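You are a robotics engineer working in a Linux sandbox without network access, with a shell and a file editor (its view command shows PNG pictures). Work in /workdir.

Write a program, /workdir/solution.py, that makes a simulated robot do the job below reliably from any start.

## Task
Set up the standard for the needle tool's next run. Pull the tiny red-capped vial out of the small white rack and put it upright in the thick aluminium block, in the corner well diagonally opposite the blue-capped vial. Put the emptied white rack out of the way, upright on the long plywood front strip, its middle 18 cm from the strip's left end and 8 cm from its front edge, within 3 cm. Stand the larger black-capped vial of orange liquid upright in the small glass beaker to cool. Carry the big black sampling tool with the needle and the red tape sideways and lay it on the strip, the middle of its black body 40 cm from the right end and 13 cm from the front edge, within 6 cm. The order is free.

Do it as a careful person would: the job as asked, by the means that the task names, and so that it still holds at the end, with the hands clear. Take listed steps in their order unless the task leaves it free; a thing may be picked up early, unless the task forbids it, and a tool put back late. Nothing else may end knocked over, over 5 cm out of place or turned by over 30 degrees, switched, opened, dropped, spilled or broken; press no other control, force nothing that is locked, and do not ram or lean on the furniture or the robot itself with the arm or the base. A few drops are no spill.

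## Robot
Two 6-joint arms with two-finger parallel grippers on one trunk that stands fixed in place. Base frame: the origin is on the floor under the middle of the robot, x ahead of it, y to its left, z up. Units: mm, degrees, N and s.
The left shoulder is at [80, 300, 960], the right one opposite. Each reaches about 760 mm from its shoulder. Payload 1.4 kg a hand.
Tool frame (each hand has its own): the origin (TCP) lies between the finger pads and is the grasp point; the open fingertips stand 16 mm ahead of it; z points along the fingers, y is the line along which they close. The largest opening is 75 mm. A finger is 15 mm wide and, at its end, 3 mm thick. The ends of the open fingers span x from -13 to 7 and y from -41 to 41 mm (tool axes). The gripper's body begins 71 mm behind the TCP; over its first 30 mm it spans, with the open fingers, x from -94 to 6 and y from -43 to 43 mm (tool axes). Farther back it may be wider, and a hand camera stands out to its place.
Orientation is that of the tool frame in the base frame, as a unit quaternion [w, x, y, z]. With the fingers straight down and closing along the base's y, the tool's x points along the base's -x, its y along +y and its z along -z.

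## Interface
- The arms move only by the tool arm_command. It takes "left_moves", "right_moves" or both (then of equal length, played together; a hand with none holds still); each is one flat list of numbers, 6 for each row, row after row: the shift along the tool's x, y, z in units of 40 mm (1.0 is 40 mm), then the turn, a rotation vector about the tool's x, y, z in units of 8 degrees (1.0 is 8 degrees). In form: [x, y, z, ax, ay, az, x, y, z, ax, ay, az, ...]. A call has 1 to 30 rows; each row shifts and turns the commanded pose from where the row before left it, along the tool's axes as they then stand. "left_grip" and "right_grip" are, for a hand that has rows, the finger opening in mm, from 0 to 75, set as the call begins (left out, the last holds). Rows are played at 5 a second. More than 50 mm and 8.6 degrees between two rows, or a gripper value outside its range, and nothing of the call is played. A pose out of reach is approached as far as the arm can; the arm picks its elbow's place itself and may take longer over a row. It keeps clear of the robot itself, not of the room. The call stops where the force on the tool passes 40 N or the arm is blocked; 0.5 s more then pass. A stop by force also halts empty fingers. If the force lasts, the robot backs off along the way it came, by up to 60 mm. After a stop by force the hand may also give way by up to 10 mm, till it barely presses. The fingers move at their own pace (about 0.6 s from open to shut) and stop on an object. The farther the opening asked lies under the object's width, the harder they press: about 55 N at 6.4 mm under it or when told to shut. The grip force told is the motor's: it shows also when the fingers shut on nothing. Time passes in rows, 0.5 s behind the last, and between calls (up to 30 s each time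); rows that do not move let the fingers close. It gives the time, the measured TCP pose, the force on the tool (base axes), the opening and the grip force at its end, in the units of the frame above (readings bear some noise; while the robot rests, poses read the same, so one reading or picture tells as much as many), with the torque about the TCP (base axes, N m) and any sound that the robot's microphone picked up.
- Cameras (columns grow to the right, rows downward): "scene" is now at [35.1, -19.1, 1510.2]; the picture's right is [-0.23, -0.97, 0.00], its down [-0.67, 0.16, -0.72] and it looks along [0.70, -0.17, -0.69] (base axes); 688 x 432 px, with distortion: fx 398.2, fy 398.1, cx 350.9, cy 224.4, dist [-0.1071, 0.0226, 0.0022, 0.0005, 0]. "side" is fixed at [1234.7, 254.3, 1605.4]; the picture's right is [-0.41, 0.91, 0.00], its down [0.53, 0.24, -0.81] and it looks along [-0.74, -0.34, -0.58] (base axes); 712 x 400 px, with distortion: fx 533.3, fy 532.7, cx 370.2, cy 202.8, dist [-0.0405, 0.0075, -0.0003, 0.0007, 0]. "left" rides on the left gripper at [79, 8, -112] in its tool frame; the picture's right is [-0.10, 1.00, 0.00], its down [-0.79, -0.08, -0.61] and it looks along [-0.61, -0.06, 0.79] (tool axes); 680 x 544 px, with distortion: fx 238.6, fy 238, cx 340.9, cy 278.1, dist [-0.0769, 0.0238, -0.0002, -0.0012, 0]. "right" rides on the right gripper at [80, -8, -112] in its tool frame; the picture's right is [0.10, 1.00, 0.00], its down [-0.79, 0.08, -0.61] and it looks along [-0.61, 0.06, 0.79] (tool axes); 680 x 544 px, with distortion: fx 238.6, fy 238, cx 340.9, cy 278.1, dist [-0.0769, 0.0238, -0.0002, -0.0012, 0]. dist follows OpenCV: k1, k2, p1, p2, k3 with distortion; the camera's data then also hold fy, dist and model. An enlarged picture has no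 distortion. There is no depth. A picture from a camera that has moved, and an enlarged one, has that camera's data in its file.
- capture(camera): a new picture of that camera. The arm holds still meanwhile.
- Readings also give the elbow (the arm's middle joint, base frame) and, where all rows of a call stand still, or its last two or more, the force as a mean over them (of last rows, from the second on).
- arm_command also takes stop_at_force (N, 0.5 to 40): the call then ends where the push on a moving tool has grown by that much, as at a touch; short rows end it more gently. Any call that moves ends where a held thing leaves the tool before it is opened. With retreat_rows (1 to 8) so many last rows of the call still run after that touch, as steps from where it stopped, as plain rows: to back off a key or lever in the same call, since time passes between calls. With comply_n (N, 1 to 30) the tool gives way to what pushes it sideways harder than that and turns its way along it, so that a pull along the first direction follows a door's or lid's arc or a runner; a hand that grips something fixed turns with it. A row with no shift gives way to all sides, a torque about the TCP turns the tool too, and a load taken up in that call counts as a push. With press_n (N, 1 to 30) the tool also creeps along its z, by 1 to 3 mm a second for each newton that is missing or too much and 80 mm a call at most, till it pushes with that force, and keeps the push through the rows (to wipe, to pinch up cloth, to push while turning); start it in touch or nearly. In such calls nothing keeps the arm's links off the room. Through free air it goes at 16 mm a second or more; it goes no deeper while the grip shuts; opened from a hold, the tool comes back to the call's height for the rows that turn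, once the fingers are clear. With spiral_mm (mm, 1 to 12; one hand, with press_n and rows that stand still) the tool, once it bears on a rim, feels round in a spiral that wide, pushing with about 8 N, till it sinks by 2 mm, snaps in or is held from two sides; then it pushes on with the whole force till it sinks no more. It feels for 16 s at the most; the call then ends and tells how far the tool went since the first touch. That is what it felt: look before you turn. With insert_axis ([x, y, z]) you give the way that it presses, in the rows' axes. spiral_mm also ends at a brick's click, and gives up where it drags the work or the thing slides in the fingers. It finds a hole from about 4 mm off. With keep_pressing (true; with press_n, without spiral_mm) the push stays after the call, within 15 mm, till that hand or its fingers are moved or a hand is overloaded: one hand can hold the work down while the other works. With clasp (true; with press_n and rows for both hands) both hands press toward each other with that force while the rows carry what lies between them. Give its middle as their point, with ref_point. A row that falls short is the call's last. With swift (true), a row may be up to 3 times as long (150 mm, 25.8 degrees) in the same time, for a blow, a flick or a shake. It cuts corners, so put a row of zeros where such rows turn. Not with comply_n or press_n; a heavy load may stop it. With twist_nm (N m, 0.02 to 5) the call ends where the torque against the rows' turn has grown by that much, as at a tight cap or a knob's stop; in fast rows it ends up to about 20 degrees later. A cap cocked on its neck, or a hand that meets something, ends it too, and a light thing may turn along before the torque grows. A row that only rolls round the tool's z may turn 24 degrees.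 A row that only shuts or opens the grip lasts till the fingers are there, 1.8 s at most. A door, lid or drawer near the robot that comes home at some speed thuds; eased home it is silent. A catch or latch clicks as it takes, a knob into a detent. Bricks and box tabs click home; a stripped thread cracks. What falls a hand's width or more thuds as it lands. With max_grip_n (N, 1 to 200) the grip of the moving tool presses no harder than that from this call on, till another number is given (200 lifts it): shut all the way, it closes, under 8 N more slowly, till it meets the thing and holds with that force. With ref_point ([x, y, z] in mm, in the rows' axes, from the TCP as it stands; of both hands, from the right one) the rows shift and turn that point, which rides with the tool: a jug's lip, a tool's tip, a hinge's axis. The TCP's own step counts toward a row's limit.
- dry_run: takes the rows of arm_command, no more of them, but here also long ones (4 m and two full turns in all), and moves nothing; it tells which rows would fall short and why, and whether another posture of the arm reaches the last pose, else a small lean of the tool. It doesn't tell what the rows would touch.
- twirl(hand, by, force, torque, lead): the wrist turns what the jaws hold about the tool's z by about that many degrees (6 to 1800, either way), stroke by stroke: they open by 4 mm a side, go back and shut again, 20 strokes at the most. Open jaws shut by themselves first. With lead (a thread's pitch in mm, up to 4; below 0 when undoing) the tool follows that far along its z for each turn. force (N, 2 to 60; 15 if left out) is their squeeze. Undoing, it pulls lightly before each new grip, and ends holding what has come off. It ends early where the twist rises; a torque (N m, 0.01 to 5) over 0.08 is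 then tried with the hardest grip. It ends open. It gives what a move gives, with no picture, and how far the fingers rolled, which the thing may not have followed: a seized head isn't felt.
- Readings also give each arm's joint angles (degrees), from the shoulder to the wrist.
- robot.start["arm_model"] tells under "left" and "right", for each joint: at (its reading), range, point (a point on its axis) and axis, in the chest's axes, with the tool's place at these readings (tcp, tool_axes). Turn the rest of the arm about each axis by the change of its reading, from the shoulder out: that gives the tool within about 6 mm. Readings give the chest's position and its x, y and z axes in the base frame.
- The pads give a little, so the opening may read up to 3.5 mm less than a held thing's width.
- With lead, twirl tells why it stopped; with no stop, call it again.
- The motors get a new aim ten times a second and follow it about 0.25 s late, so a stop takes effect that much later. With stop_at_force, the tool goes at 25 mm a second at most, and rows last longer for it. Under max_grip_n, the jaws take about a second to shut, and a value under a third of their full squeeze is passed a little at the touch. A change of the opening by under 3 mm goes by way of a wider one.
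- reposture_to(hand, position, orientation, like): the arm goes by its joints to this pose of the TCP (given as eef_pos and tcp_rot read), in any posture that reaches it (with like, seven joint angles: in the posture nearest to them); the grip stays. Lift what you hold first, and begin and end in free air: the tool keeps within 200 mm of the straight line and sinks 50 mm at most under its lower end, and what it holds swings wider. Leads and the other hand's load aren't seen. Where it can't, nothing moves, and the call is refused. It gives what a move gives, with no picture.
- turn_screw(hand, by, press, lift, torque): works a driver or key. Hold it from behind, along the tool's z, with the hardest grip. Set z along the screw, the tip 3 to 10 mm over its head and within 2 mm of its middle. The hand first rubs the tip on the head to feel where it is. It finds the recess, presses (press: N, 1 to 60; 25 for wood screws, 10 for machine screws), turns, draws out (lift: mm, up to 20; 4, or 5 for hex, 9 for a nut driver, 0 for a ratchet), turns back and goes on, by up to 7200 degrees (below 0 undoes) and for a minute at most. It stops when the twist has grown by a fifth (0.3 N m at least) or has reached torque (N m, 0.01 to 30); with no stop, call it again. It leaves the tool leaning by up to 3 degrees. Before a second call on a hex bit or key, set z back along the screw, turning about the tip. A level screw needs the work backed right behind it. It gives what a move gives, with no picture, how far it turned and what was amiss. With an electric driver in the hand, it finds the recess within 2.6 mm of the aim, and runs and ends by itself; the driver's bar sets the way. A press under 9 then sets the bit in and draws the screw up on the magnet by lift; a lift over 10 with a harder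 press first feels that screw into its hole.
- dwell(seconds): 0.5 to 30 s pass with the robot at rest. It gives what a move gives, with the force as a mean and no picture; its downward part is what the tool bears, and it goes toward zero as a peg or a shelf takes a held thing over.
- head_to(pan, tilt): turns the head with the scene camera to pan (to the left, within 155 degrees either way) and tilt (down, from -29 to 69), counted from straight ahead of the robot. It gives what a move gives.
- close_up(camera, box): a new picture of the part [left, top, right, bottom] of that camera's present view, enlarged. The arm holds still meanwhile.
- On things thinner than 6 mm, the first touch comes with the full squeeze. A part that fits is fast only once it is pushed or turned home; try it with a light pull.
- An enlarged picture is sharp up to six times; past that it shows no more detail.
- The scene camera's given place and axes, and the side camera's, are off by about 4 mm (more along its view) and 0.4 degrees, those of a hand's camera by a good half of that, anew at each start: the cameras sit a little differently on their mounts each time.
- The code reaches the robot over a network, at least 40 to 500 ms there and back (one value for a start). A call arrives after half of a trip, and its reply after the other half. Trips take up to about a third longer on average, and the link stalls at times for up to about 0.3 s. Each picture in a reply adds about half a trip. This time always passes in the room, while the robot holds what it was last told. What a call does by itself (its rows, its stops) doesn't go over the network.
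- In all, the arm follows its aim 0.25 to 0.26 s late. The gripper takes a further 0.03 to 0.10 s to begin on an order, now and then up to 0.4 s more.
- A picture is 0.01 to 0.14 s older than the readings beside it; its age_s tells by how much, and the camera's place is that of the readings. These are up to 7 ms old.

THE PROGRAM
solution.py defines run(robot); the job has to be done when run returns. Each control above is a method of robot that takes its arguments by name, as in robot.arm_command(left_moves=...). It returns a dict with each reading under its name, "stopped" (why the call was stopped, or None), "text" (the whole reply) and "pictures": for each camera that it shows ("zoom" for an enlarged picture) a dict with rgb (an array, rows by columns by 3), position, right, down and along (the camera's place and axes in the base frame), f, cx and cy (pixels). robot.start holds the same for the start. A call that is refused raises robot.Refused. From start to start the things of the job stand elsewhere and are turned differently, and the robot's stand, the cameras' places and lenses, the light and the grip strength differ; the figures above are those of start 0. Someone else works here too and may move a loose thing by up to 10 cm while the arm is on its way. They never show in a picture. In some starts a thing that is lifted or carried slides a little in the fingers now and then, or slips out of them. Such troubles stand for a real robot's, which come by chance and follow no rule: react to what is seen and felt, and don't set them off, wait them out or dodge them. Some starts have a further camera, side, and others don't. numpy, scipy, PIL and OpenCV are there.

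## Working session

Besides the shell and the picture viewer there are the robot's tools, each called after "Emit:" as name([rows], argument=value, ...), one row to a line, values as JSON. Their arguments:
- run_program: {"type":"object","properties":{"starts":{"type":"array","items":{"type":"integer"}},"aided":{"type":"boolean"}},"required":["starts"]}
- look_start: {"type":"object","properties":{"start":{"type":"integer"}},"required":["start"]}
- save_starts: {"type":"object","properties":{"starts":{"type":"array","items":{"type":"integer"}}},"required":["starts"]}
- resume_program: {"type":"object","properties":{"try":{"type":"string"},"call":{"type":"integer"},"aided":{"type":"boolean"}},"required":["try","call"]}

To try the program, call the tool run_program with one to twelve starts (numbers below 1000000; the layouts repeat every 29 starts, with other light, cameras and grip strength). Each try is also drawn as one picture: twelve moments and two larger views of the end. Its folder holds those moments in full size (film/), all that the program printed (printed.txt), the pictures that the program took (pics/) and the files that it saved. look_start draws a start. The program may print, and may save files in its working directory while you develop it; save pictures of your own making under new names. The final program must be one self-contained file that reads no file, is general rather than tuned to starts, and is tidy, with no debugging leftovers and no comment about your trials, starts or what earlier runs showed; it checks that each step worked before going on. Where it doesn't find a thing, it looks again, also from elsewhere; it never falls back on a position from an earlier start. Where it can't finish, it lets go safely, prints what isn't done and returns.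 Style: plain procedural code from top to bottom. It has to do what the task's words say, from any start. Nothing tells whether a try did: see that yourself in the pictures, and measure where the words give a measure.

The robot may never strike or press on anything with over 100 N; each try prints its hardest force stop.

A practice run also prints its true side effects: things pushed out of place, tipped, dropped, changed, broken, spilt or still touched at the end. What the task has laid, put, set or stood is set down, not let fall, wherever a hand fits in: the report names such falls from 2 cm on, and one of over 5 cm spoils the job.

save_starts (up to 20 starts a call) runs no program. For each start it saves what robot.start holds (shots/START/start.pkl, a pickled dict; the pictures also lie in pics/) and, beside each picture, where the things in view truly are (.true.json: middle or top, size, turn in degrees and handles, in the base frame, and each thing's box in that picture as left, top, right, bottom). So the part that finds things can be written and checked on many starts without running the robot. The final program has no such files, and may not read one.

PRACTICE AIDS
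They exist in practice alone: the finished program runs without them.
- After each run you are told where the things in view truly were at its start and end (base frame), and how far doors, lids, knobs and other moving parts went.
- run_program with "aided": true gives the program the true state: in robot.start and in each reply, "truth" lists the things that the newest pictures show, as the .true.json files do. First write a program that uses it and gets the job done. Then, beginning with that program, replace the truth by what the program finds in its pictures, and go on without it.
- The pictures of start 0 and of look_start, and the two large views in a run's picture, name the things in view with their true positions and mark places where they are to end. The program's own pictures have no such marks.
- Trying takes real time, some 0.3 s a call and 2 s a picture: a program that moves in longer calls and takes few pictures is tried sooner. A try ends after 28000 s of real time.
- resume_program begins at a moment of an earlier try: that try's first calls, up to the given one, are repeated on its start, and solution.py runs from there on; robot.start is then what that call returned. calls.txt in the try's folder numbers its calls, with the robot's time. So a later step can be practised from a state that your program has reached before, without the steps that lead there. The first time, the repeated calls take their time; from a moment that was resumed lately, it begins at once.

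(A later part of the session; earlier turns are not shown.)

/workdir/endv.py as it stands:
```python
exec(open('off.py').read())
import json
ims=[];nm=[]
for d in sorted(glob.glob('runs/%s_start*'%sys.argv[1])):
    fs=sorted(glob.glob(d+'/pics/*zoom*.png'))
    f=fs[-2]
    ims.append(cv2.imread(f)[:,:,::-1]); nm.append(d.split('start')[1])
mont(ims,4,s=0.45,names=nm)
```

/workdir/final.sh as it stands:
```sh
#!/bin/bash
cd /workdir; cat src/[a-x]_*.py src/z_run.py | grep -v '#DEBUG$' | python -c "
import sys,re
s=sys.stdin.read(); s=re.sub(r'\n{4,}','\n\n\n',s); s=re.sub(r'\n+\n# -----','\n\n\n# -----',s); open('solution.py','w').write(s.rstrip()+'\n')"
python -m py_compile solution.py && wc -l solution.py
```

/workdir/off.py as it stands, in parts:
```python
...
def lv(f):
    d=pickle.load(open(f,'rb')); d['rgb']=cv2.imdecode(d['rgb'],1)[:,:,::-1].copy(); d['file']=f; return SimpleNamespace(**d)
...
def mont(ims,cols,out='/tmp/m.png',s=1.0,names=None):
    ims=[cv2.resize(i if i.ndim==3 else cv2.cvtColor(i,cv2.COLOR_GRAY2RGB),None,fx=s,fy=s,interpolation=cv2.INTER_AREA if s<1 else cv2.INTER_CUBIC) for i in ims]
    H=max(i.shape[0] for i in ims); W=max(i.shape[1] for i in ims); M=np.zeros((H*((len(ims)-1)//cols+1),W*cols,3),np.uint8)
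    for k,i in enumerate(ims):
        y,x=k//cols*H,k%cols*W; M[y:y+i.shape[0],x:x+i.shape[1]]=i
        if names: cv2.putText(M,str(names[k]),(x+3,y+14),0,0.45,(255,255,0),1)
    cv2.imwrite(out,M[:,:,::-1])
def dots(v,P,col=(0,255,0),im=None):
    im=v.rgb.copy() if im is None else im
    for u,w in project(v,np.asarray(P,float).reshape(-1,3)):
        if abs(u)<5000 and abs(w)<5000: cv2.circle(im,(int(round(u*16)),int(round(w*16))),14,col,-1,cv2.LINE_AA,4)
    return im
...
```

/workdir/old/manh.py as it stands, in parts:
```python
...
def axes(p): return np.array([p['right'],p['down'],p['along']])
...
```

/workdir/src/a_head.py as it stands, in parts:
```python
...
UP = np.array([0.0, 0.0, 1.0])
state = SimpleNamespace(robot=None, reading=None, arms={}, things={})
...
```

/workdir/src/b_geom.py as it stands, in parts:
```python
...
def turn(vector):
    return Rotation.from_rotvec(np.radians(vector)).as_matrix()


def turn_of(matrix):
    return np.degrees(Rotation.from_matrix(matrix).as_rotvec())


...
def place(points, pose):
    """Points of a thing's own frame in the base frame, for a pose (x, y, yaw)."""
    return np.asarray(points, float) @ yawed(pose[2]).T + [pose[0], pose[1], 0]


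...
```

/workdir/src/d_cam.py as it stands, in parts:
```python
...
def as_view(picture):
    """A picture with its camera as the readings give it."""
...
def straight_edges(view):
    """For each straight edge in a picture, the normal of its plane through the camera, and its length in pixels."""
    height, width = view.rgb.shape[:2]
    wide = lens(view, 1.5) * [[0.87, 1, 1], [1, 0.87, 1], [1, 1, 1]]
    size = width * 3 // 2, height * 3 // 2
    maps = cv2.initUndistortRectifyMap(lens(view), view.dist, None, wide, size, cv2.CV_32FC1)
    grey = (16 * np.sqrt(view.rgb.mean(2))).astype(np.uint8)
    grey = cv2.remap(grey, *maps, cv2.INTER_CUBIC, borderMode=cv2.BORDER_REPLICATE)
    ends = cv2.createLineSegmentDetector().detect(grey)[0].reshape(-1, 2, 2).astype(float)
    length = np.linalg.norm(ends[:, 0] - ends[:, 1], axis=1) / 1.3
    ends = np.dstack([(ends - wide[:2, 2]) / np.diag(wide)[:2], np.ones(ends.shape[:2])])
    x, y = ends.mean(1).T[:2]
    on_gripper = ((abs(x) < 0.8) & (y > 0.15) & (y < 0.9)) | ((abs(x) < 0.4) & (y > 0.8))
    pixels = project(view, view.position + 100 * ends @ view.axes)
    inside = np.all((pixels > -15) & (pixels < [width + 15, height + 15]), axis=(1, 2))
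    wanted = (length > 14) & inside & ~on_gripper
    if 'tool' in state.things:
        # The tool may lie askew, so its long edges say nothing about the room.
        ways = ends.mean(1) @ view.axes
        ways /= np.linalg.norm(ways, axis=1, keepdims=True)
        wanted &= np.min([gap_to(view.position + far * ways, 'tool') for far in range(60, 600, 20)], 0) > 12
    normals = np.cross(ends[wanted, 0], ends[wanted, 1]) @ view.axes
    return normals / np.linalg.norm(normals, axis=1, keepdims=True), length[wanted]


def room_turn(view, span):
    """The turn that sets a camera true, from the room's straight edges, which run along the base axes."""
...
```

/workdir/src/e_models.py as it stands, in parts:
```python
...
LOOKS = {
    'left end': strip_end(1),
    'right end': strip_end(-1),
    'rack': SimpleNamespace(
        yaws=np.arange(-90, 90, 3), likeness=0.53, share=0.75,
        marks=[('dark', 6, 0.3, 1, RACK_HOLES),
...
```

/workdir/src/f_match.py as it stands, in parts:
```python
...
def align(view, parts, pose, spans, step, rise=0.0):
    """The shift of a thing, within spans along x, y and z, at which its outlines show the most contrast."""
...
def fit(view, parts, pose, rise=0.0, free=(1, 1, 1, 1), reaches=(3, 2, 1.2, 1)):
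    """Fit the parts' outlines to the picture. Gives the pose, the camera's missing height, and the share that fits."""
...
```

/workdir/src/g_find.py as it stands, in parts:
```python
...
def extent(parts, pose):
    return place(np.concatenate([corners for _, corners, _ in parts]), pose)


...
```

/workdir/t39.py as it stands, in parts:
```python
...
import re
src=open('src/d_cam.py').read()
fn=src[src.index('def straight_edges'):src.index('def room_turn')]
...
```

```bash
cd /workdir; cat > t40.py <<'EOF'
exec(open('/workdir/off.py').read())
import json
def load(d,k,cam):
    j=json.load(open('runs/045_start%s/pics/%s.json'%(d,k))); j['rgb']=cv2.imread('runs/045_start%s/pics/%s.png'%(d,k))[:,:,::-1].copy()
    v=as_view(j); v.camera=cam; return v
look=LOOKS['block']
tool=np.r_[place([10.2,56.6,0],[557,-155,178])[:2],178]
v0=load('143','090_left','left'); state.things={'tool':tool}
T0=room_turn(v0,9); print('first',turn_of(T0))
for things in ({}, {'tool':tool}):
    state.things=things
    v,z=load('143','095_left','left'),load('143','096_zoom','left')
    v.axes=v.axes@T0.T; z.axes=z.axes@T0.T
    T=room_turn(v,3); print('masked' if things else 'plain',turn_of(T),len(straight_edges(v)[1]))
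    v.axes=v.axes@T.T; z.axes=z.axes@T.T
    rng=np.random.default_rng(0)
    for i in range(8):
        pose=np.array([603.4,144,0.])+rng.normal(0,1,3)*[2,2,0.3]
        sh=align(v,look.parts,pose,(7,7,7),1)
        p,r,s=fit(v,look.parts,pose+sh*[1,1,0],-sh[2],(1,1,1,1),(2,1.5))
        p2,r2,s2=fit(z,look.parts,p,r,(1,1,1,1),(2,1.2,1,0.7))
        print('  ',pose,sh,p2,'%.1f %.2f %.2f'%(r2,s,s2))
EOF
python t40.py
```

```text
first [-0.7  1.1  3. ]
plain [-0.   0.5 -0.3] 378
   [603.7 143.7   0.2] [ 0.  1. -1.] [603.2 144.1   0.2] 0.1 0.58 0.64
   [603.6 142.9   0.1] [ 0.  2. -1.] [603.2 144.1   0.2] 0.1 0.58 0.64
   [606.  145.9  -0.2] [-1. -2. -2.] [603.2 144.1   0.2] 0.1 0.58 0.64
   [600.9 142.8   0. ] [ 4.  1. -2.] [603.2 144.1   0.2] 0.1 0.58 0.64
   [598.7 143.6  -0.4] [ 5.  1. -1.] [603.2 144.1   0.2] 0.1 0.58 0.64
   [601.9 142.9  -0.1] [ 3.  1. -2.] [603.2 144.1   0.2] 0.1 0.58 0.64
   [604.2 146.1  -0. ] [-1. -2. -1.] [603.2 144.1   0.2] 0.1 0.58 0.64
   [606.1 142.7   0.1] [-1.  1. -2.] [603.2 144.1   0.2] 0.1 0.58 0.64
masked [ 0.1 -1.1 -0.2] 285
   [603.7 143.7   0.2] [-1.  2.  5.] [602.3 145.1  -0.4] -5.7 0.61 0.49
   [603.6 142.9   0.1] [-1.  3.  5.] [602.3 145.1  -0.4] -5.7 0.62 0.49
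   [606.  145.9  -0.2] [-2. -1.  4.] [602.3 145.1  -0.4] -5.7 0.63 0.49
   [600.9 142.8   0. ] [2. 3. 5.] [602.3 145.1  -0.4] -5.7 0.62 0.49
   [598.7 143.6  -0.4] [4. 2. 5.] [602.3 145.1  -0.4] -5.7 0.62 0.49
   [601.9 142.9  -0.1] [1. 3. 5.] [602.3 145.1  -0.4] -5.7 0.61 0.49
   [604.2 146.1  -0. ] [ 0. -1.  4.] [602.3 145.1  -0.4] -5.7 0.62 0.49
   [606.1 142.7   0.1] [-2.  3.  4.] [602.3 145.1  -0.4] -5.7 0.62 0.49
```

```bash
cd /workdir; cat off.py | head -30; cat > t41.py <<'EOF'
exec(open('off.py').read())
from multiprocessing import Pool
def job(f):
    v=lv(f); things=dict(v.things)
    n=int(f.split('/v')[-1][:3]); z=glob.glob(f.split('/v')[0]+'/v%03d_*leftZ.pkl'%(n+1))
    name='block' if '_block_' in f else 'rack'
    if not z or name not in things or 'tool' not in things: return
    out=[]
    for th in ({},things):
        state.things=th; v=lv(f); Z=lv(z[0])
        T=room_turn(v,3); out.append([turn_of(T)])
    if np.linalg.norm(out[0][0]-out[1][0])<0.4: return ('same',name)
    for o in out:
        v=lv(f); Z=lv(z[0]); T=turn(o[0]); v.axes=v.axes@T.T; Z.axes=Z.axes@T.T
        look=LOOKS[name]; pose=things[name]
        sh=align(v,look.parts,pose,(36,36,24),2)
        p,r,s=fit(v,look.parts,pose+sh*[1,1,0],-sh[2],(1,1,1,1),(2,1.5))
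        p,r,s=fit(Z,look.parts,p,r,(1,1,1,1),(2,1.2,1,0.7)); o+= [s,p[2]]
    return ('diff',name,f[5:],out)
if __name__=='__main__':
    fs=[f for d in sorted(glob.glob('runs/039_start*')+glob.glob('runs/043_start*')+glob.glob('runs/02[679]_start*')+glob.glob('runs/03[02]_start*')) for t in ('block','rack','rack2') for f in sorted(glob.glob(d+'/v*_%s_left.pkl'%t))]
    print(len(fs))
    with Pool(2) as P: R=[r for r in P.map(job,fs) if r]
    print({k:sum(r[:2]==k for r in R) for k in set(r[:2] for r in R)})
    for r in R:
        if r[0]=='diff': print(r[2][:34].ljust(34),' | '.join('%s %.2f yaw %.1f'%(o[0],o[1],o[2]) for o in r[3]))
EOF
timeout 570 python t41.py
```

```text
# offline helpers
import glob,pickle,sys,os
_src=''.join(open(f).read() for f in sorted(glob.glob('/workdir/src/[a-x]_*.py')))
exec(compile(_src,'src','exec'))
np.set_printoptions(precision=1,suppress=True,linewidth=200)
def say(*a,level=1): pass
def keep(v): return v
def lv(f):
    d=pickle.load(open(f,'rb')); d['rgb']=cv2.imdecode(d['rgb'],1)[:,:,::-1].copy(); d['file']=f; return SimpleNamespace(**d)
def views(pat): return [lv(f) for f in sorted(glob.glob(pat))]
def tc(v,n):
    t=v.truth[n]; return np.array(t.get('centre') or t['top'],float)
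def mont(ims,cols,out='/tmp/m.png',s=1.0,names=None):
    ims=[cv2.resize(i if i.ndim==3 else cv2.cvtColor(i,cv2.COLOR_GRAY2RGB),None,fx=s,fy=s,interpolation=cv2.INTER_AREA if s<1 else cv2.INTER_CUBIC) for i in ims]
    H=max(i.shape[0] for i in ims); W=max(i.shape[1] for i in ims); M=np.zeros((H*((len(ims)-1)//cols+1),W*cols,3),np.uint8)
    for k,i in enumerate(ims):
        y,x=k//cols*H,k%cols*W; M[y:y+i.shape[0],x:x+i.shape[1]]=i
        if names: cv2.putText(M,str(names[k]),(x+3,y+14),0,0.45,(255,255,0),1)
    cv2.imwrite(out,M[:,:,::-1])
def dots(v,P,col=(0,255,0),im=None):
    im=v.rgb.copy() if im is None else im
    for u,w in project(v,np.asarray(P,float).reshape(-1,3)):
        if abs(u)<5000 and abs(w)<5000: cv2.circle(im,(int(round(u*16)),int(round(w*16))),14,col,-1,cv2.LINE_AA,4)
    return im
def short(v): return v.file.split('runs/')[-1].replace('start','s').replace('.pkl','')
DBG=SimpleNamespace()
402
{('same', 'rack'): 283, ('diff', 'block'): 3, ('same', 'block'): 116}
026_start8/v072_block_left.pkl     [-0.  0. -0.] 0.60 yaw 0.2 | [-0.1  0.4 -0.2] 0.59 yaw 0.1
027_start12/v046_block_left.pkl    [ 0. -0.  0.] 0.68 yaw 0.1 | [ 0.1 -0.6  0.3] 0.73 yaw 0.1
039_start43/v028_block_left.pkl    [ 0. -0.  0.] 0.65 yaw 0.1 | [ 0.2 -0.5  0.4] 0.59 yaw -0.2
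```

```bash
cd /workdir; python - <<'EOF'
f='src/d_cam.py'; s=open(f).read()
a="""    if 'tool' in state.things:
        # The tool may lie askew, so its long edges say nothing about the room.
"""
b="""    if view.camera == 'right':
        # The tool fills much of this hand's view and may lie askew, so its long edges are left out.
"""
assert s.count(a)==1; open(f,'w').write(s.replace(a,b))
EOF
./final.sh; diff solution.py old/final_2.py; cp solution.py old/final_3.py; awk 'length>120' solution.py; grep -n -E "DEBUG|DBG|say\(|truth|open\(|pickle|fault|tell\(|snap\(|FAULTS|ONLY" solution.py; grep -n "hand_look(\|things.pop\|del state" solution.py
```

```text
1331 solution.py
316,317c316,317
<     if view.camera == 'right':
<         # The tool fills much of this hand's view and may lie askew, so its long edges are left out.
---
>     if 'tool' in state.things:
>         # The tool may lie askew, so its long edges say nothing about the room.
370:def hand_look(arm):
722:        rough = state.things.pop('tool body')
750:    view = hand_look(arm)
1046:    del state.things['orange vial']
1159:    del state.things['rack']
```

Emit:
run_program(starts=[149,150,151,152,153,154,155,156,157,158,170,172])

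```text
start 149: the program ran to its end; ended at 376 s after 175 calls; force stops 0; side effects: none; picture: runs/046_start149/film.png
truly, at the start (base frame, mm): red-capped standard vial middle [578.0, 422.0, 926.0], turned -90.0 degrees; front right well of the vial block top [623.0, 95.0, 926.0], turned -90.0 degrees; reaction vial middle [530.0, 220.0, 942.0], turned -90.0 degrees; small beaker middle [520.0, 111.0, 944.0], turned 126.0 degrees; white vial rack middle [614.0, 404.0, 915.0], turned -90.0 degrees; plywood front strip top [621.0, -85.0, 907.0], turned -90.0 degrees; needle sampling tool middle [674.0, -169.0, 948.0], turned -11.0 degrees; syringe plunger middle [632.0, -109.0, 931.0], slid to 0.0 (shut 0.0, open 30.0); solvent vial middle [668.0, -110.0, 961.0], turned -11.0 degrees; vial cap middle [578.0, 422.0, 942.0], turned -90.0 degrees; solvent vial cap middle [670.0, -104.0, 961.0], turned -11.0 degrees; solvent vial middle [721.0, -120.0, 961.0], turned -11.0 degrees; solvent vial cap middle [722.0, -114.0, 961.0], turned -11.0 degrees; lab wipe cloth middle [653.0, 748.0, 872.0]
truly, at the end (base frame, mm): red-capped standard vial middle [623.0, 95.0, 942.0], turned -137.0 degrees; front right well of the vial block top [623.0, 95.0, 926.0], turned -90.0 degrees; reaction vial middle [526.0, 108.0, 946.0], turned -103.0 degrees; small beaker middle [520.0, 111.0, 944.0], turned 125.0 degrees; white vial rack middle [571.0, 370.0, 915.0], turned -90.0 degrees; plywood front strip top [621.0, -85.0, 907.0], turned -90.0 degrees; needle sampling tool middle [600.0, -352.0, 948.0], turned 0.0 degrees; syringe plunger middle [548.0, -300.0, 931.0], slid to 0.0 (shut 0.0, open 30.0)
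truly, parts that move: syringe plunger slides from 0 (shut) to 30 (open) mm: 0 at the start, 0 to 0 on the way, 0 at the end; heat knob turns from 0 (shut) to 270 (open) degrees: 0 at the start, 0 to 0 on the way, 0 at the end; chromatograph power switch turns from -12 (shut) to 12 (open) degrees: 12 at the start, 12 to 12 on the way, 12 at the end; hotplate power switch turns from -12 (shut) to 12 (open) degrees: 12 at the start, 12 to 12 on the way, 12 at the end
All is done.

start 150: the program ran to its end; ended at 506 s after 204 calls; force stops 0; side effects: none; picture: runs/046_start150/film.png
truly, at the start (base frame, mm): front right well of the vial block top [523.0, 95.0, 926.0], turned -90.0 degrees; reaction vial middle [430.0, 220.0, 942.0], turned -90.0 degrees; small beaker middle [450.0, 75.0, 944.0], turned -52.0 degrees; white vial rack middle [648.0, 327.0, 915.0], turned -90.0 degrees; plywood front strip top [521.0, -85.0, 907.0], turned -90.0 degrees; needle sampling tool middle [528.0, -214.0, 948.0], turned -2.0 degrees; reaction vial cap middle [430.0, 220.0, 975.0], turned -90.0 degrees; syringe plunger middle [477.0, -161.0, 931.0], slid to 0.0 (shut 0.0, open 30.0); solvent vial middle [514.0, -157.0, 961.0], turned -2.0 degrees; solvent vial cap middle [514.0, -151.0, 961.0], turned -2.0 degrees; aluminum vial block middle [550.0, 140.0, 927.0], turned -90.0 degrees; sample vial middle [577.0, 185.0, 942.0], turned -90.0 degrees; vial cap middle [577.0, 185.0, 958.0], turned -90.0 degrees; solvent vial middle [567.0, -159.0, 961.0], turned -2.0 degrees; solvent vial cap middle [567.0, -152.0, 961.0], turned -2.0 degrees
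truly, at the end (base frame, mm): front right well of the vial block top [523.0, 95.0, 926.0], turned -90.0 degrees; reaction vial middle [455.0, 74.0, 946.0], turned -108.0 degrees; small beaker middle [451.0, 76.0, 944.0], turned -56.0 degrees; white vial rack middle [474.0, 372.0, 915.0], turned -90.0 degrees; plywood front strip top [521.0, -85.0, 907.0], turned -90.0 degrees; needle sampling tool middle [495.0, -359.0, 948.0], turned 0.0 degrees; syringe plunger middle [443.0, -308.0, 931.0], slid to 0.0 (shut 0.0, open 30.0); solvent vial middle [479.0, -303.0, 961.0], turned 0.0 degrees; lab wipe cloth middle [553.0, 748.0, 872.0]; solvent vial cap middle [479.0, -296.0, 961.0], turned 0.0 degrees; solvent vial middle [532.0, -303.0, 961.0], turned 0.0 degrees
truly, parts that move: syringe plunger slides from 0 (shut) to 30 (open) mm: 0 at the start, 0 to 0 on the way, 0 at the end; hotplate power switch turns from -12 (shut) to 12 (open) degrees: 12 at the start, 12 to 12 on the way, 12 at the end; heat knob turns from 0 (shut) to 270 (open) degrees: 0 at the start, 0 to 0 on the way, 0 at the end; stir knob turns from 0 (shut) to 270 (open) degrees: 0 at the start, 0 to 0 on the way, 0 at the end; chromatograph power switch turns from -12 (shut) to 12 (open) degrees: 12 at the start, 12 to 12 on the way, 12 at the end
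Looking again: the beaker is not where it was.
Looking again: the beaker is not where it was.
Looking again: the beaker is not where it was.
Trouble with standing the orange vial in the beaker: the beaker is not to be seen from the hand.
All is done.

start 151: the program ran to its end; ended at 291 s after 155 calls; force stops 0; side effects: none; picture: runs/046_start151/film.png
truly, at the start (base frame, mm): red-capped standard vial middle [618.0, 234.0, 926.0], turned -90.0 degrees; front right well of the vial block top [623.0, 45.0, 926.0], turned -90.0 degrees; reaction vial middle [530.0, 170.0, 942.0], turned -90.0 degrees; small beaker middle [551.0, 86.0, 944.0], turned 86.0 degrees; white vial rack middle [654.0, 216.0, 915.0], turned -90.0 degrees; plywood front strip top [621.0, -135.0, 907.0], turned -90.0 degrees; needle sampling tool middle [585.0, -252.0, 948.0], turned 3.0 degrees; syringe plunger middle [530.0, -203.0, 931.0], slid to 0.0 (shut 0.0, open 30.0); reaction vial cap middle [530.0, 170.0, 975.0], turned -90.0 degrees; solvent vial middle [566.0, -196.0, 961.0], turned 3.0 degrees; solvent vial cap middle [565.0, -190.0, 961.0], turned 3.0 degrees; solvent vial middle [619.0, -193.0, 961.0], turned 3.0 degrees; solvent vial cap middle [618.0, -187.0, 961.0], turned 3.0 degrees; sample vial middle [677.0, 135.0, 942.0], turned -90.0 degrees; aluminum vial block middle [650.0, 90.0, 927.0], turned -90.0 degrees; vial cap middle [677.0, 135.0, 958.0], turned -90.0 degrees
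truly, at the end (base frame, mm): red-capped standard vial middle [624.0, 45.0, 942.0], turned -112.0 degrees; front right well of the vial block top [623.0, 45.0, 926.0], turned -90.0 degrees; reaction vial middle [552.0, 84.0, 946.0], turned -97.0 degrees; small beaker middle [551.0, 85.0, 944.0], turned 86.0 degrees; white vial rack middle [566.0, 323.0, 915.0], turned -90.0 degrees; plywood front strip top [621.0, -135.0, 907.0], turned -90.0 degrees; needle sampling tool middle [598.0, -406.0, 948.0], turned 0.0 degrees; syringe plunger middle [546.0, -354.0, 931.0], slid to 0.0 (shut 0.0, open 30.0); solvent vial middle [582.0, -349.0, 961.0], turned 0.0 degrees; solvent vial cap middle [582.0, -343.0, 961.0], turned 0.0 degrees
truly, parts that move: syringe plunger slides from 0 (shut) to 30 (open) mm: 0 at the start, 0 to 0 on the way, 0 at the end; hotplate power switch turns from -12 (shut) to 12 (open) degrees: 12 at the start, 12 to 12 on the way, 12 at the end; heat knob turns from 0 (shut) to 270 (open) degrees: 0 at the start, 0 to 0 on the way, 0 at the end; stir knob turns from 0 (shut) to 270 (open) degrees: 0 at the start, 0 to 0 on the way, 0 at the end
All is done.

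start 152: the program ran to its end; ended at 426 s after 213 calls; force stops 0; side effects: none; picture: runs/046_start152/film.png
truly, at the start (base frame, mm): red-capped standard vial middle [566.0, 361.0, 926.0], turned -90.0 degrees; front right well of the vial block top [623.0, 45.0, 926.0], turned -90.0 degrees; reaction vial middle [530.0, 170.0, 942.0], turned -90.0 degrees; small beaker middle [534.0, 104.0, 944.0], turned 108.0 degrees; white vial rack middle [602.0, 343.0, 915.0], turned -90.0 degrees; plywood front strip top [621.0, -135.0, 907.0], turned -90.0 degrees; needle sampling tool middle [679.0, -214.0, 948.0], turned -172.0 degrees; solvent vial middle [651.0, -275.0, 961.0], turned -172.0 degrees; solvent vial cap middle [652.0, -282.0, 961.0], turned -172.0 degrees; solvent vial middle [703.0, -268.0, 961.0], turned -172.0 degrees; solvent vial cap middle [704.0, -274.0, 961.0], turned -172.0 degrees; syringe plunger middle [738.0, -258.0, 931.0], slid to 0.0 (shut 0.0, open 30.0); vial cap middle [566.0, 361.0, 942.0], turned -90.0 degrees; lab wipe cloth middle [653.0, 698.0, 872.0]
truly, at the end (base frame, mm): red-capped standard vial middle [623.0, 45.0, 942.0], turned -102.0 degrees; front right well of the vial block top [623.0, 45.0, 926.0], turned -90.0 degrees; reaction vial middle [533.0, 104.0, 946.0], turned -49.0 degrees; small beaker middle [531.0, 103.0, 944.0], turned 109.0 degrees; white vial rack middle [568.0, 320.0, 915.0], turned -89.0 degrees; plywood front strip top [621.0, -135.0, 907.0], turned -90.0 degrees; needle sampling tool middle [643.0, -352.0, 948.0], turned -180.0 degrees; solvent vial cap middle [606.0, -415.0, 961.0], turned -179.0 degrees; solvent vial middle [606.0, -409.0, 961.0],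 turned -179.0 degrees
truly, parts that move: syringe plunger slides from 0 (shut) to 30 (open) mm: 0 at the start, 0 to 0 on the way, 0 at the end; hotplate power switch turns from -12 (shut) to 12 (open) degrees: 12 at the start, 12 to 12 on the way, 12 at the end; heat knob turns from 0 (shut) to 270 (open) degrees: 0 at the start, 0 to 0 on the way, 0 at the end
Trouble with moving the red-capped vial to the block: the block is not where it was.
All is done.

start 153: the program ran to its end; ended at 346 s after 160 calls; force stops 0; side effects: none; picture: runs/046_start153/film.png
truly, at the start (base frame, mm): red-capped standard vial middle [625.0, 399.0, 926.0], turned -90.0 degrees; front right well of the vial block top [573.0, 95.0, 926.0], turned -90.0 degrees; reaction vial middle [480.0, 220.0, 942.0], turned -90.0 degrees; small beaker middle [480.0, 74.0, 944.0], turned -3.0 degrees; white vial rack middle [661.0, 381.0, 915.0], turned -90.0 degrees; plywood front strip top [571.0, -85.0, 907.0], turned -90.0 degrees; needle sampling tool middle [574.0, -260.0, 948.0], turned -13.0 degrees; reaction vial cap middle [480.0, 220.0, 975.0], turned -90.0 degrees; syringe plunger middle [535.0, -198.0, 931.0], slid to 0.0 (shut 0.0, open 30.0); solvent vial middle [571.0, -201.0, 961.0], turned -13.0 degrees; solvent vial cap middle [572.0, -195.0, 961.0], turned -13.0 degrees; solvent vial middle [623.0, -213.0, 961.0], turned -13.0 degrees; aluminum vial block middle [600.0, 140.0, 927.0], turned -90.0 degrees; vial cap middle [625.0, 399.0, 942.0], turned -90.0 degrees; solvent vial cap middle [624.0, -207.0, 961.0], turned -13.0 degrees
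truly, at the end (base frame, mm): front right well of the vial block top [573.0, 95.0, 926.0], turned -90.0 degrees; reaction vial middle [483.0, 71.0, 946.0], turned -107.0 degrees; small beaker middle [480.0, 74.0, 944.0], turned -3.0 degrees; white vial rack middle [521.0, 367.0, 915.0], turned -90.0 degrees; plywood front strip top [571.0, -85.0, 907.0], turned -90.0 degrees; needle sampling tool middle [549.0, -356.0, 948.0], turned 0.0 degrees; syringe plunger middle [496.0, -305.0, 931.0], slid to 0.0 (shut 0.0, open 30.0); solvent vial middle [534.0, -300.0, 961.0], turned 0.0 degrees
truly, parts that move: syringe plunger slides from 0 (shut) to 30 (open) mm: 0 at the start, 0 to 0 on the way, 0 at the end; hotplate power switch turns from -12 (shut) to 12 (open) degrees: 12 at the start, 12 to 12 on the way, 12 at the end; heat knob turns from 0 (shut) to 270 (open) degrees: 0 at the start, 0 to 0 on the way, 0 at the end; chromatograph power switch turns from -12 (shut) to 12 (open) degrees: 12 at the start, 12 to 12 on the way, 12 at the end; purge key slides from 0 (shut) to 2 (open) mm: -0 at the start, -0 to -0 on the way, -0 at the end; stir knob turns from 0 (shut) to 270 (open) degrees: 0 at the start, 0 to 0 on the way, 0 at the end
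All is done.

start 154: the program ran to its end; ended at 316 s after 158 calls; force stops 0; side effects: none; picture: runs/046_start154/film.png
truly, at the start (base frame, mm): red-capped standard vial middle [569.0, 438.0, 926.0], turned -90.0 degrees; front right well of the vial block top [573.0, 95.0, 926.0], turned -90.0 degrees; reaction vial middle [480.0, 220.0, 942.0], turned -90.0 degrees; small beaker middle [506.0, 163.0, 944.0], turned -91.0 degrees; white vial rack middle [605.0, 420.0, 915.0], turned -90.0 degrees; plywood front strip top [571.0, -85.0, 907.0], turned -90.0 degrees; needle sampling tool middle [637.0, -151.0, 948.0], turned -4.0 degrees; syringe plunger middle [589.0, -96.0, 931.0], slid to 0.0 (shut 0.0, open 30.0); vial cap middle [569.0, 438.0, 942.0], turned -90.0 degrees; solvent vial middle [625.0, -93.0, 961.0], turned -4.0 degrees; lab wipe cloth middle [603.0, 748.0, 872.0]; solvent vial cap middle [626.0, -87.0, 961.0], turned -4.0 degrees; solvent vial middle [678.0, -97.0, 961.0], turned -4.0 degrees; reaction vial cap middle [480.0, 220.0, 975.0], turned -90.0 degrees
truly, at the end (base frame, mm): front right well of the vial block top [573.0, 95.0, 926.0], turned -90.0 degrees; reaction vial middle [509.0, 160.0, 946.0], turned -54.0 degrees; small beaker middle [506.0, 163.0, 944.0], turned -91.0 degrees; white vial rack middle [519.0, 374.0, 915.0], turned -90.0 degrees; plywood front strip top [571.0, -85.0, 907.0], turned -90.0 degrees; needle sampling tool middle [542.0, -358.0, 948.0], turned 0.0 degrees; syringe plunger middle [490.0, -306.0, 931.0], slid to 0.0 (shut 0.0, open 30.0); solvent vial middle [526.0, -301.0, 961.0], turned -1.0 degrees; solvent vial cap middle [526.0, -295.0, 961.0],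 turned -1.0 degrees; solvent vial middle [579.0, -302.0, 961.0], turned -1.0 degrees
truly, parts that move: syringe plunger slides from 0 (shut) to 30 (open) mm: 0 at the start, 0 to 0 on the way, 0 at the end; chromatograph power switch turns from -12 (shut) to 12 (open) degrees: 12 at the start, 12 to 12 on the way, 12 at the end; heat knob turns from 0 (shut) to 270 (open) degrees: 0 at the start, 0 to 0 on the way, 0 at the end; purge key slides from 0 (shut) to 2 (open) mm: -0 at the start, -0 to -0 on the way, -0 at the end; hotplate power switch turns from -12 (shut) to 12 (open) degrees: 12 at the start, 12 to 12 on the way, 12 at the end
All is done.

start 155: the program ran to its end; ended at 385 s after 165 calls; force stops 0; side effects: none; picture: runs/046_start155/film.png
truly, at the start (base frame, mm): front right well of the vial block top [623.0, 95.0, 926.0], turned -90.0 degrees; reaction vial middle [530.0, 220.0, 942.0], turned -90.0 degrees; small beaker middle [545.0, 69.0, 944.0], turned 163.0 degrees; white vial rack middle [708.0, 318.0, 915.0], turned -90.0 degrees; plywood front strip top [621.0, -85.0, 907.0], turned -90.0 degrees; needle sampling tool middle [615.0, -228.0, 948.0], turned -15.0 degrees; reaction vial cap middle [530.0, 220.0, 975.0], turned -90.0 degrees; syringe plunger middle [577.0, -165.0, 931.0], slid to 0.0 (shut 0.0, open 30.0); solvent vial middle [613.0, -169.0, 961.0], turned -15.0 degrees; solvent vial cap middle [615.0, -163.0, 961.0], turned -15.0 degrees; solvent vial middle [665.0, -182.0, 961.0], turned -15.0 degrees; aluminum vial block middle [650.0, 140.0, 927.0], turned -90.0 degrees; sample vial middle [677.0, 185.0, 942.0], turned -90.0 degrees; vial cap middle [677.0, 185.0, 958.0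], turned -90.0 degrees; solvent vial cap middle [666.0, -176.0, 961.0], turned -15.0 degrees
truly, at the end (base frame, mm): front right well of the vial block top [623.0, 95.0, 926.0], turned -90.0 degrees; reaction vial middle [547.0, 69.0, 946.0], turned -106.0 degrees; small beaker middle [545.0, 69.0, 944.0], turned 163.0 degrees; white vial rack middle [567.0, 368.0, 915.0], turned -90.0 degrees; plywood front strip top [621.0, -85.0, 907.0], turned -90.0 degrees; needle sampling tool middle [596.0, -350.0, 948.0], turned 0.0 degrees
truly, parts that move: syringe plunger slides from 0 (shut) to 30 (open) mm: 0 at the start, 0 to 0 on the way, 0 at the end; heat knob turns from 0 (shut) to 270 (open) degrees: 0 at the start, 0 to 0 on the way, 0 at the end; hotplate power switch turns from -12 (shut) to 12 (open) degrees: 12 at the start, 12 to 12 on the way, 12 at the end; stir knob turns from 0 (shut) to 270 (open) degrees: 0 at the start, 0 to 0 on the way, 0 at the end; chromatograph power switch turns from -12 (shut) to 12 (open) degrees: 12 at the start, 12 to 12 on the way, 12 at the end
All is done.

start 156: the program ran to its end; ended at 394 s after 190 calls; force stops 0; side effects: none; picture: runs/046_start156/film.png
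truly, at the start (base frame, mm): red-capped standard vial middle [625.0, 289.0, 926.0], turned -90.0 degrees; front right well of the vial block top [573.0, 95.0, 926.0], turned -90.0 degrees; reaction vial middle [480.0, 220.0, 942.0], turned -90.0 degrees; small beaker middle [567.0, 29.0, 944.0], turned -86.0 degrees; white vial rack middle [661.0, 271.0, 915.0], turned -90.0 degrees; plywood front strip top [571.0, -85.0, 907.0], turned -90.0 degrees; needle sampling tool middle [599.0, -238.0, 948.0], turned 162.0 degrees; reaction vial cap middle [480.0, 220.0, 975.0], turned -90.0 degrees; solvent vial cap middle [544.0, -286.0, 961.0], turned 162.0 degrees; solvent vial middle [546.0, -280.0, 961.0], turned 162.0 degrees; solvent vial cap middle [595.0, -303.0, 961.0], turned 162.0 degrees; solvent vial middle [597.0, -297.0, 961.0], turned 162.0 degrees; vial cap middle [625.0, 289.0, 942.0], turned -90.0 degrees; syringe plunger middle [632.0, -303.0, 931.0], slid to 0.0 (shut 0.0, open 30.0); aluminum vial block middle [600.0, 140.0, 927.0], turned -90.0 degrees; vial cap middle [627.0, 185.0, 958.0], turned -90.0 degrees
truly, at the end (base frame, mm): red-capped standard vial middle [573.0, 95.0, 942.0], turned -157.0 degrees; front right well of the vial block top [573.0, 95.0, 926.0], turned -90.0 degrees; reaction vial middle [566.0, 28.0, 946.0], turned -108.0 degrees; small beaker middle [566.0, 28.0, 944.0], turned -86.0 degrees; white vial rack middle [524.0, 374.0, 915.0], turned -89.0 degrees; plywood front strip top [571.0, -85.0, 907.0], turned -90.0 degrees; needle sampling tool middle [589.0, -299.0, 948.0], turned 179.0 degrees; solvent vial cap middle [551.0, -363.0, 961.0], turned 179.0 degrees; solvent vial middle [551.0, -357.0, 961.0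], turned 179.0 degrees; solvent vial cap middle [604.0, -363.0, 961.0], turned 180.0 degrees; solvent vial middle [604.0, -357.0, 961.0], turned 180.0 degrees
truly, parts that move: syringe plunger slides from 0 (shut) to 30 (open) mm: 0 at the start, 0 to 0 on the way, 0 at the end; hotplate power switch turns from -12 (shut) to 12 (open) degrees: 12 at the start, 12 to 12 on the way, 12 at the end; heat knob turns from 0 (shut) to 270 (open) degrees: 0 at the start, 0 to 0 on the way, 0 at the end; stir knob turns from 0 (shut) to 270 (open) degrees: 0 at the start, 0 to 0 on the way, 0 at the end
Trouble with laying the sampling tool aside: stopped in row 8 (right hand): the held thing left the tool; the commanded pose is now the measured one.
All is done.

start 157: the program ran to its end; ended at 350 s after 156 calls; force stops 0; side effects: none; picture: runs/046_start157/film.png
truly, at the start (base frame, mm): red-capped standard vial middle [511.0, 279.0, 926.0], turned -90.0 degrees; front right well of the vial block top [623.0, 45.0, 926.0], turned -90.0 degrees; reaction vial middle [530.0, 170.0, 942.0], turned -90.0 degrees; small beaker middle [519.0, -12.0, 944.0], turned 176.0 degrees; white vial rack middle [547.0, 261.0, 915.0], turned -90.0 degrees; plywood front strip top [621.0, -135.0, 907.0], turned -90.0 degrees; needle sampling tool middle [631.0, -273.0, 948.0], turned -11.0 degrees; syringe plunger middle [589.0, -213.0, 931.0], slid to 0.0 (shut 0.0, open 30.0); solvent vial middle [625.0, -214.0, 961.0], turned -11.0 degrees; solvent vial cap middle [627.0, -208.0, 961.0], turned -11.0 degrees; solvent vial middle [677.0, -224.0, 961.0], turned -11.0 degrees; solvent vial cap middle [679.0, -218.0, 961.0], turned -11.0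 degrees; vial cap middle [511.0, 279.0, 942.0], turned -90.0 degrees; lab wipe cloth middle [653.0, 698.0, 872.0]
truly, at the end (base frame, mm): red-capped standard vial middle [623.0, 45.0, 942.0], turned -111.0 degrees; front right well of the vial block top [623.0, 45.0, 926.0], turned -90.0 degrees; reaction vial middle [521.0, -18.0, 946.0], turned -110.0 degrees; small beaker middle [519.0, -12.0, 944.0], turned 176.0 degrees; white vial rack middle [569.0, 322.0, 915.0], turned -90.0 degrees; plywood front strip top [621.0, -135.0, 907.0], turned -90.0 degrees; needle sampling tool middle [590.0, -410.0, 948.0], turned -1.0 degrees; syringe plunger middle [538.0, -358.0, 931.0], slid to 0.0 (shut 0.0, open 30.0); solvent vial middle [576.0, -353.0, 961.0], turned -1.0 degrees
truly, parts that move: syringe plunger slides from 0 (shut) to 30 (open) mm: 0 at the start, 0 to 0 on the way, 0 at the end
All is done.

start 158: the program ran to its end; ended at 395 s after 178 calls; force stops 0; side effects: none; picture: runs/046_start158/film.png
truly, at the start (base frame, mm): front right well of the vial block top [623.0, 45.0, 926.0], turned -90.0 degrees; reaction vial middle [530.0, 170.0, 942.0], turned -90.0 degrees; small beaker middle [522.0, 86.0, 944.0], turned -178.0 degrees; white vial rack middle [711.0, 211.0, 915.0], turned -90.0 degrees; plywood front strip top [621.0, -135.0, 907.0], turned -90.0 degrees; needle sampling tool middle [646.0, -307.0, 948.0], turned -4.0 degrees; reaction vial cap middle [530.0, 170.0, 975.0], turned -90.0 degrees; syringe plunger middle [597.0, -252.0, 931.0], slid to 0.0 (shut 0.0, open 30.0); solvent vial middle [634.0, -249.0, 961.0], turned -4.0 degrees; solvent vial cap middle [634.0, -243.0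, 961.0], turned -4.0 degrees; solvent vial middle [687.0, -253.0, 961.0], turned -4.0 degrees; solvent vial cap middle [687.0, -247.0, 961.0], turned -4.0 degrees; sample vial middle [677.0, 135.0, 942.0], turned -90.0 degrees; aluminum vial block middle [650.0, 90.0, 927.0], turned -90.0 degrees; vial cap middle [677.0, 135.0, 958.0], turned -90.0 degrees
truly, at the end (base frame, mm): front right well of the vial block top [623.0, 45.0, 926.0], turned -90.0 degrees; reaction vial middle [527.0, 84.0, 946.0], turned -99.0 degrees; small beaker middle [522.0, 86.0, 944.0], turned -178.0 degrees; white vial rack middle [567.0, 322.0, 915.0], turned -90.0 degrees; plywood front strip top [621.0, -135.0, 907.0], turned -90.0 degrees; needle sampling tool middle [600.0, -401.0, 948.0], turned -1.0 degrees; syringe plunger middle [548.0, -348.0, 931.0], slid to -0.0 (shut 0.0, open 30.0)
truly, parts that move: syringe plunger slides from 0 (shut) to 30 (open) mm: 0 at the start, 0 to 0 on the way, -0 at the end; heat knob turns from 0 (shut) to 270 (open) degrees: 0 at the start, 0 to 0 on the way, 0 at the end; hotplate power switch turns from -12 (shut) to 12 (open) degrees: 12 at the start, 12 to 12 on the way, 12 at the end; stir knob turns from 0 (shut) to 270 (open) degrees: 0 at the start, 0 to 0 on the way, 0 at the end
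All is done.

start 170: the program ran to its end; ended at 352 s after 167 calls; force stops 0; side effects: none; picture: runs/046_start170/film.png
truly, at the start (base frame, mm): red-capped standard vial middle [641.0, 414.0, 926.0], turned -90.0 degrees; front right well of the vial block top [623.0, 145.0, 926.0], turned -90.0 degrees; reaction vial middle [530.0, 270.0, 942.0], turned -90.0 degrees; small beaker middle [518.0, 184.0, 944.0], turned 82.0 degrees; white vial rack middle [677.0, 396.0, 915.0], turned -90.0 degrees; plywood front strip top [621.0, -35.0, 907.0], turned -90.0 degrees; needle sampling tool middle [638.0, -171.0, 948.0], turned 161.0 degrees; solvent vial cap middle [583.0, -219.0, 961.0], turned 161.0 degrees; solvent vial middle [585.0, -213.0, 961.0], turned 161.0 degrees; solvent vial cap middle [633.0, -236.0, 961.0], turned 161.0 degrees; solvent vial middle [635.0, -230.0, 961.0], turned 161.0 degrees; vial cap middle [641.0, 414.0, 942.0], turned -90.0 degrees; reaction vial cap middle [530.0, 270.0, 975.0], turned -90.0 degrees; lab wipe cloth middle [653.0, 798.0, 872.0]
truly, at the end (base frame, mm): front right well of the vial block top [623.0, 145.0, 926.0], turned -90.0 degrees; reaction vial middle [525.0, 184.0, 946.0], turned -100.0 degrees; small beaker middle [518.0, 184.0, 944.0], turned 82.0 degrees; white vial rack middle [570.0, 416.0, 915.0], turned -90.0 degrees; plywood front strip top [621.0, -35.0, 907.0], turned -90.0 degrees; needle sampling tool middle [639.0, -248.0, 948.0], turned -179.0 degrees
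truly, parts that move: hotplate power switch turns from -12 (shut) to 12 (open) degrees: 12 at the start, 12 to 12 on the way, 12 at the end; heat knob turns from 0 (shut) to 270 (open) degrees: 0 at the start, 0 to 0 on the way, 0 at the end; stir knob turns from 0 (shut) to 270 (open) degrees: 0 at the start, 0 to 0 on the way, 0 at the end; chromatograph power switch turns from -12 (shut) to 12 (open) degrees: 12 at the start, 12 to 12 on the way, 12 at the end
All is done.

start 172: the program ran to its end; ended at 294 s after 156 calls; force stops 0; side effects: none; picture: runs/046_start172/film.png
truly, at the start (base frame, mm): red-capped standard vial middle [583.0, 309.0, 926.0], turned -90.0 degrees; front right well of the vial block top [573.0, 95.0, 926.0], turned -90.0 degrees; reaction vial middle [480.0, 220.0, 942.0], turned -90.0 degrees; small beaker middle [497.0, 92.0, 944.0], turned -179.0 degrees; white vial rack middle [619.0, 291.0, 915.0], turned -90.0 degrees; plywood front strip top [571.0, -85.0, 907.0], turned -90.0 degrees; needle sampling tool middle [557.0, -155.0, 948.0], turned 178.0 degrees; reaction vial cap middle [480.0, 220.0, 975.0], turned -90.0 degrees; solvent vial cap middle [518.0, -217.0, 961.0], turned 178.0 degrees; solvent vial middle [519.0, -211.0, 961.0], turned 178.0 degrees; solvent vial cap middle [571.0, -218.0, 961.0], turned 178.0 degrees; vial cap middle [583.0, 309.0, 942.0], turned -90.0 degrees; solvent vial middle [572.0, -212.0, 961.0], turned 178.0 degrees; syringe plunger middle [608.0, -208.0, 931.0], slid to 0.0 (shut 0.0, open 30.0); aluminum vial block middle [600.0, 140.0, 927.0], turned -90.0 degrees; sample vial middle [627.0, 185.0, 942.0], turned -90.0 degrees
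truly, at the end (base frame, mm): red-capped standard vial middle [574.0, 94.0, 942.0], turned -127.0 degrees; front right well of the vial block top [573.0, 95.0, 926.0], turned -90.0 degrees; reaction vial middle [498.0, 90.0, 946.0], turned -105.0 degrees; small beaker middle [497.0, 92.0, 944.0], turned -179.0 degrees; white vial rack middle [526.0, 365.0, 915.0], turned -90.0 degrees; plywood front strip top [571.0, -85.0, 907.0], turned -90.0 degrees; needle sampling tool middle [592.0, -283.0, 948.0], turned -179.0 degrees; solvent vial cap middle [556.0, -346.0, 961.0], turned -179.0 degrees; solvent vial middle [556.0, -340.0, 961.0], turned -179.0 degrees
truly, parts that move: syringe plunger slides from 0 (shut) to 30 (open) mm: 0 at the start, 0 to 0 on the way, 0 at the end; hotplate power switch turns from -12 (shut) to 12 (open) degrees: 12 at the start, 12 to 12 on the way, 12 at the end; heat knob turns from 0 (shut) to 270 (open) degrees: 0 at the start, 0 to 0 on the way, 0 at the end; stir knob turns from 0 (shut) to 270 (open) degrees: 0 at the start, 0 to 0 on the way, 0 at the end
All is done.
```

```bash
cd /workdir; python endv.py 046; cp /tmp/m.png /tmp/m046.png; for s in 150 152; do ls runs/046_start$s/pics/*.png | xargs -n1 basename | sed 's/.png//' | sed -n '14,52p' | tr '\n' ' '; echo; done; python - <<'EOF'
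import numpy as np
R=[(149,(621,-85),(571,370),(600,-352),0),(150,(521,-85),(474,372),(495,-359),0),(151,(621,-135),(566,323),(598,-406),0),
(152,(621,-135),(568,320),(643,-352),180),(153,(571,-85),(521,367),(549,-356),0),(154,(571,-85),(519,374),(542,-358),0),
(155,(621,-85),(567,368),(596,-350),0),(156,(571,-85),(524,374),(589,-299),179),(157,(621,-135),(569,322),(590,-410),-1),
(158,(621,-135),(567,322),(600,-401),-1),(170,(621,-35),(570,416),(639,-248),181),(172,(571,-85),(526,365),(592,-283),181)]
o=[]
for s,st,r,t,y in R:
    st=np.array(st); a=np.radians(y); M=np.array([[np.cos(a),-np.sin(a)],[np.sin(a),np.cos(a)]])
    body=np.array(t)+M@np.array([20.2,22.6])
    o.append('%d: rack %.0f tool %.0f'%(s,np.linalg.norm(r-(st+[-51,455])),np.linalg.norm(body-(st+[-1,-245]))))
print('; '.join(o))
EOF
```

```text
028_zoom 033_scene 035_scene 037_scene 040_left 041_zoom 043_left 044_zoom 055_left 061_scene 065_left 070_scene 074_left 089_scene 091_left 092_zoom 095_left 096_zoom 103_left 120_scene 122_scene 124_scene 125_zoom 127_scene 128_zoom 130_scene 131_zoom 133_left 134_zoom 136_left 138_zoom 149_left 150_zoom 153_left 154_zoom 171_scene 173_scene 174_zoom 176_scene 
030_scene 034_left 035_zoom 038_left 039_zoom 047_left 063_scene 065_scene 067_scene 068_zoom 070_scene 071_zoom 073_scene 074_zoom 077_left 078_zoom 080_left 081_zoom 089_left 090_zoom 095_left 096_zoom 100_left 101_zoom 105_left 106_zoom 132_scene 134_scene 135_zoom 137_scene 138_zoom 140_scene 141_zoom 143_left 144_zoom 146_left 147_zoom 155_left 156_zoom 
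149: rack 1 tool 1; 150: rack 4 tool 8; 151: rack 5 tool 4; 152: rack 2 tool 6; 153: rack 3 tool 3; 154: rack 4 tool 9; 155: rack 4 tool 5; 156: rack 6 tool 9; 157: rack 2 tool 12; 158: rack 4 tool 1; 170: rack 4 tool 9; 172: rack 8 tool 24
```

View /tmp/m046.png

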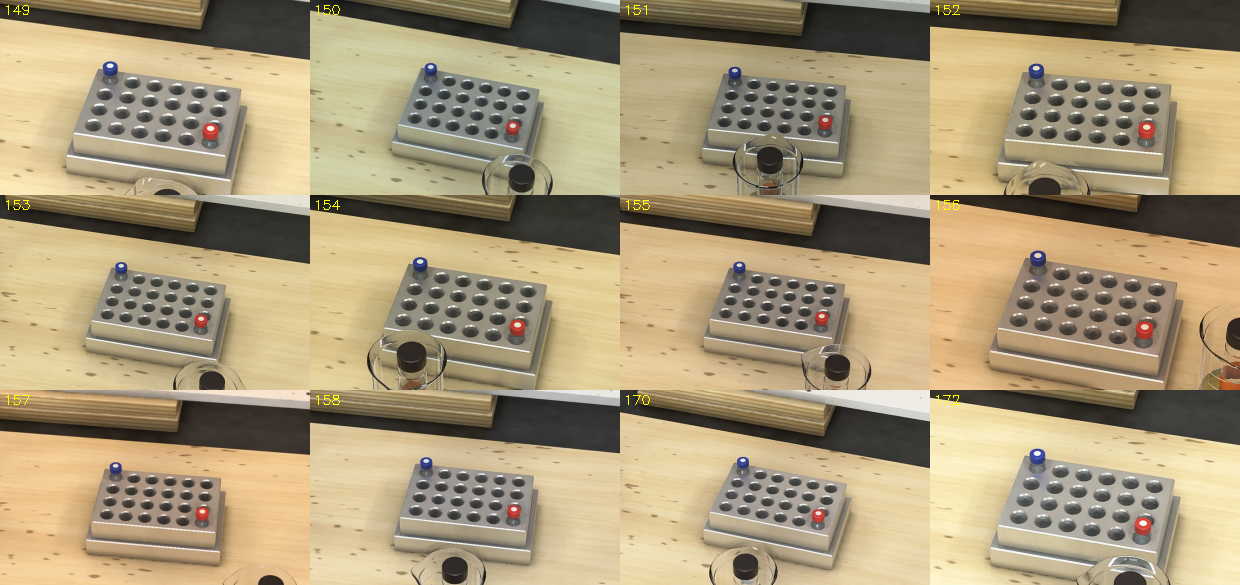

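```bash
cd /workdir; cat > t42.py <<'EOF'
exec(open('/workdir/off.py').read())
import json
def load(d,k,cam='left'):
    j=json.load(open('runs/046_start%s/pics/%s.json'%(d,k))); j['rgb']=cv2.imread('runs/046_start%s/pics/%s.png'%(d,k))[:,:,::-1].copy()
    v=as_view(j); v.camera=cam; return v
ims=[];nm=[]
look=LOOKS['beaker']; pose=np.array([450,75,0.])
for k in ('040_left','043_left','055_left','065_left','074_left','091_left','095_left','103_left'):
    v=load('150',k); T=room_turn(v,9); v.axes=v.axes@T.T
    if k[:3] in ('055','065','074','103'):
        sh=align(v,look.parts,pose,(36,36,24),2); p,r,s=fit(v,look.parts,pose+sh*[1,1,0],-sh[2],(1,1,0,1),(2,1.5))
        print(k,turn_of(T),sh,p-pose,'%.1f %.2f'%(r,s)); ims.append(dots(v,extent(look.parts,p)-r*UP)[:330,130:560]); nm.append(k)
    else: print(k,turn_of(T))
look=LOOKS['block']; pose=np.array([650,90,0.])
for a,b in (('089_left','090_zoom'),('095_left','096_zoom'),('155_left','156_zoom')):
    v,z=load('152',a),load('152',b); T=room_turn(v,9); v.axes=v.axes@T.T; z.axes=z.axes@T.T
    sh=align(v,look.parts,pose,(36,36,24),2); p,r,s=fit(v,look.parts,pose+sh*[1,1,0],-sh[2],(1,1,1,1),(2,1.5))
    p2,r2,s2=fit(z,look.parts,p,r,(1,1,1,1),(2,1.2,1,0.7)); print(a,turn_of(T),sh,p2-pose,'%.1f %.2f %.2f'%(r2,s,s2))
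    if a!='155_left': ims.append(cv2.resize(v.rgb,(430,330))); nm.append('152 '+a)
mont(ims,3,s=1,names=nm)
EOF
python t42.py
```

```text
040_left [ 0.9  3.7 -0.4]
043_left [ 1.1  3.8 -0.5]
055_left [ 3.9  2.5 -0.5] [36.  2. 20.] [37.9  2.2  0. ] -18.6 0.37
065_left [ 3.5  2.7 -0.6] [ 28. -14.  24.] [ 25.4 -12.7   0. ] -25.5 0.52
074_left [ 3.7  2.5 -0.5] [0. 0. 0.] [0. 0. 0.] -0.0 0.00
091_left [ 1.1  3.7 -0.4]
095_left [ 1.2  3.7 -0.6]
103_left [ 2.5  3.3 -0.5] [-2. -8.  6.] [-3.4 -7.7  0. ] -7.1 0.94
089_left [-0.6 -2.6 -1. ] [6. 2. 2.] [7.3 1.4 0.1] -1.5 0.67 0.60
095_left [-0.6 -2.2 -1.3] [22.  2.  2.] [25.9  2.4 -0.1] -1.1 0.45 0.35
155_left [-0.5 -2.8 -1. ] [10.  2.  2.] [ 6.4  2.2 -0.1] -3.6 0.68 0.62
```

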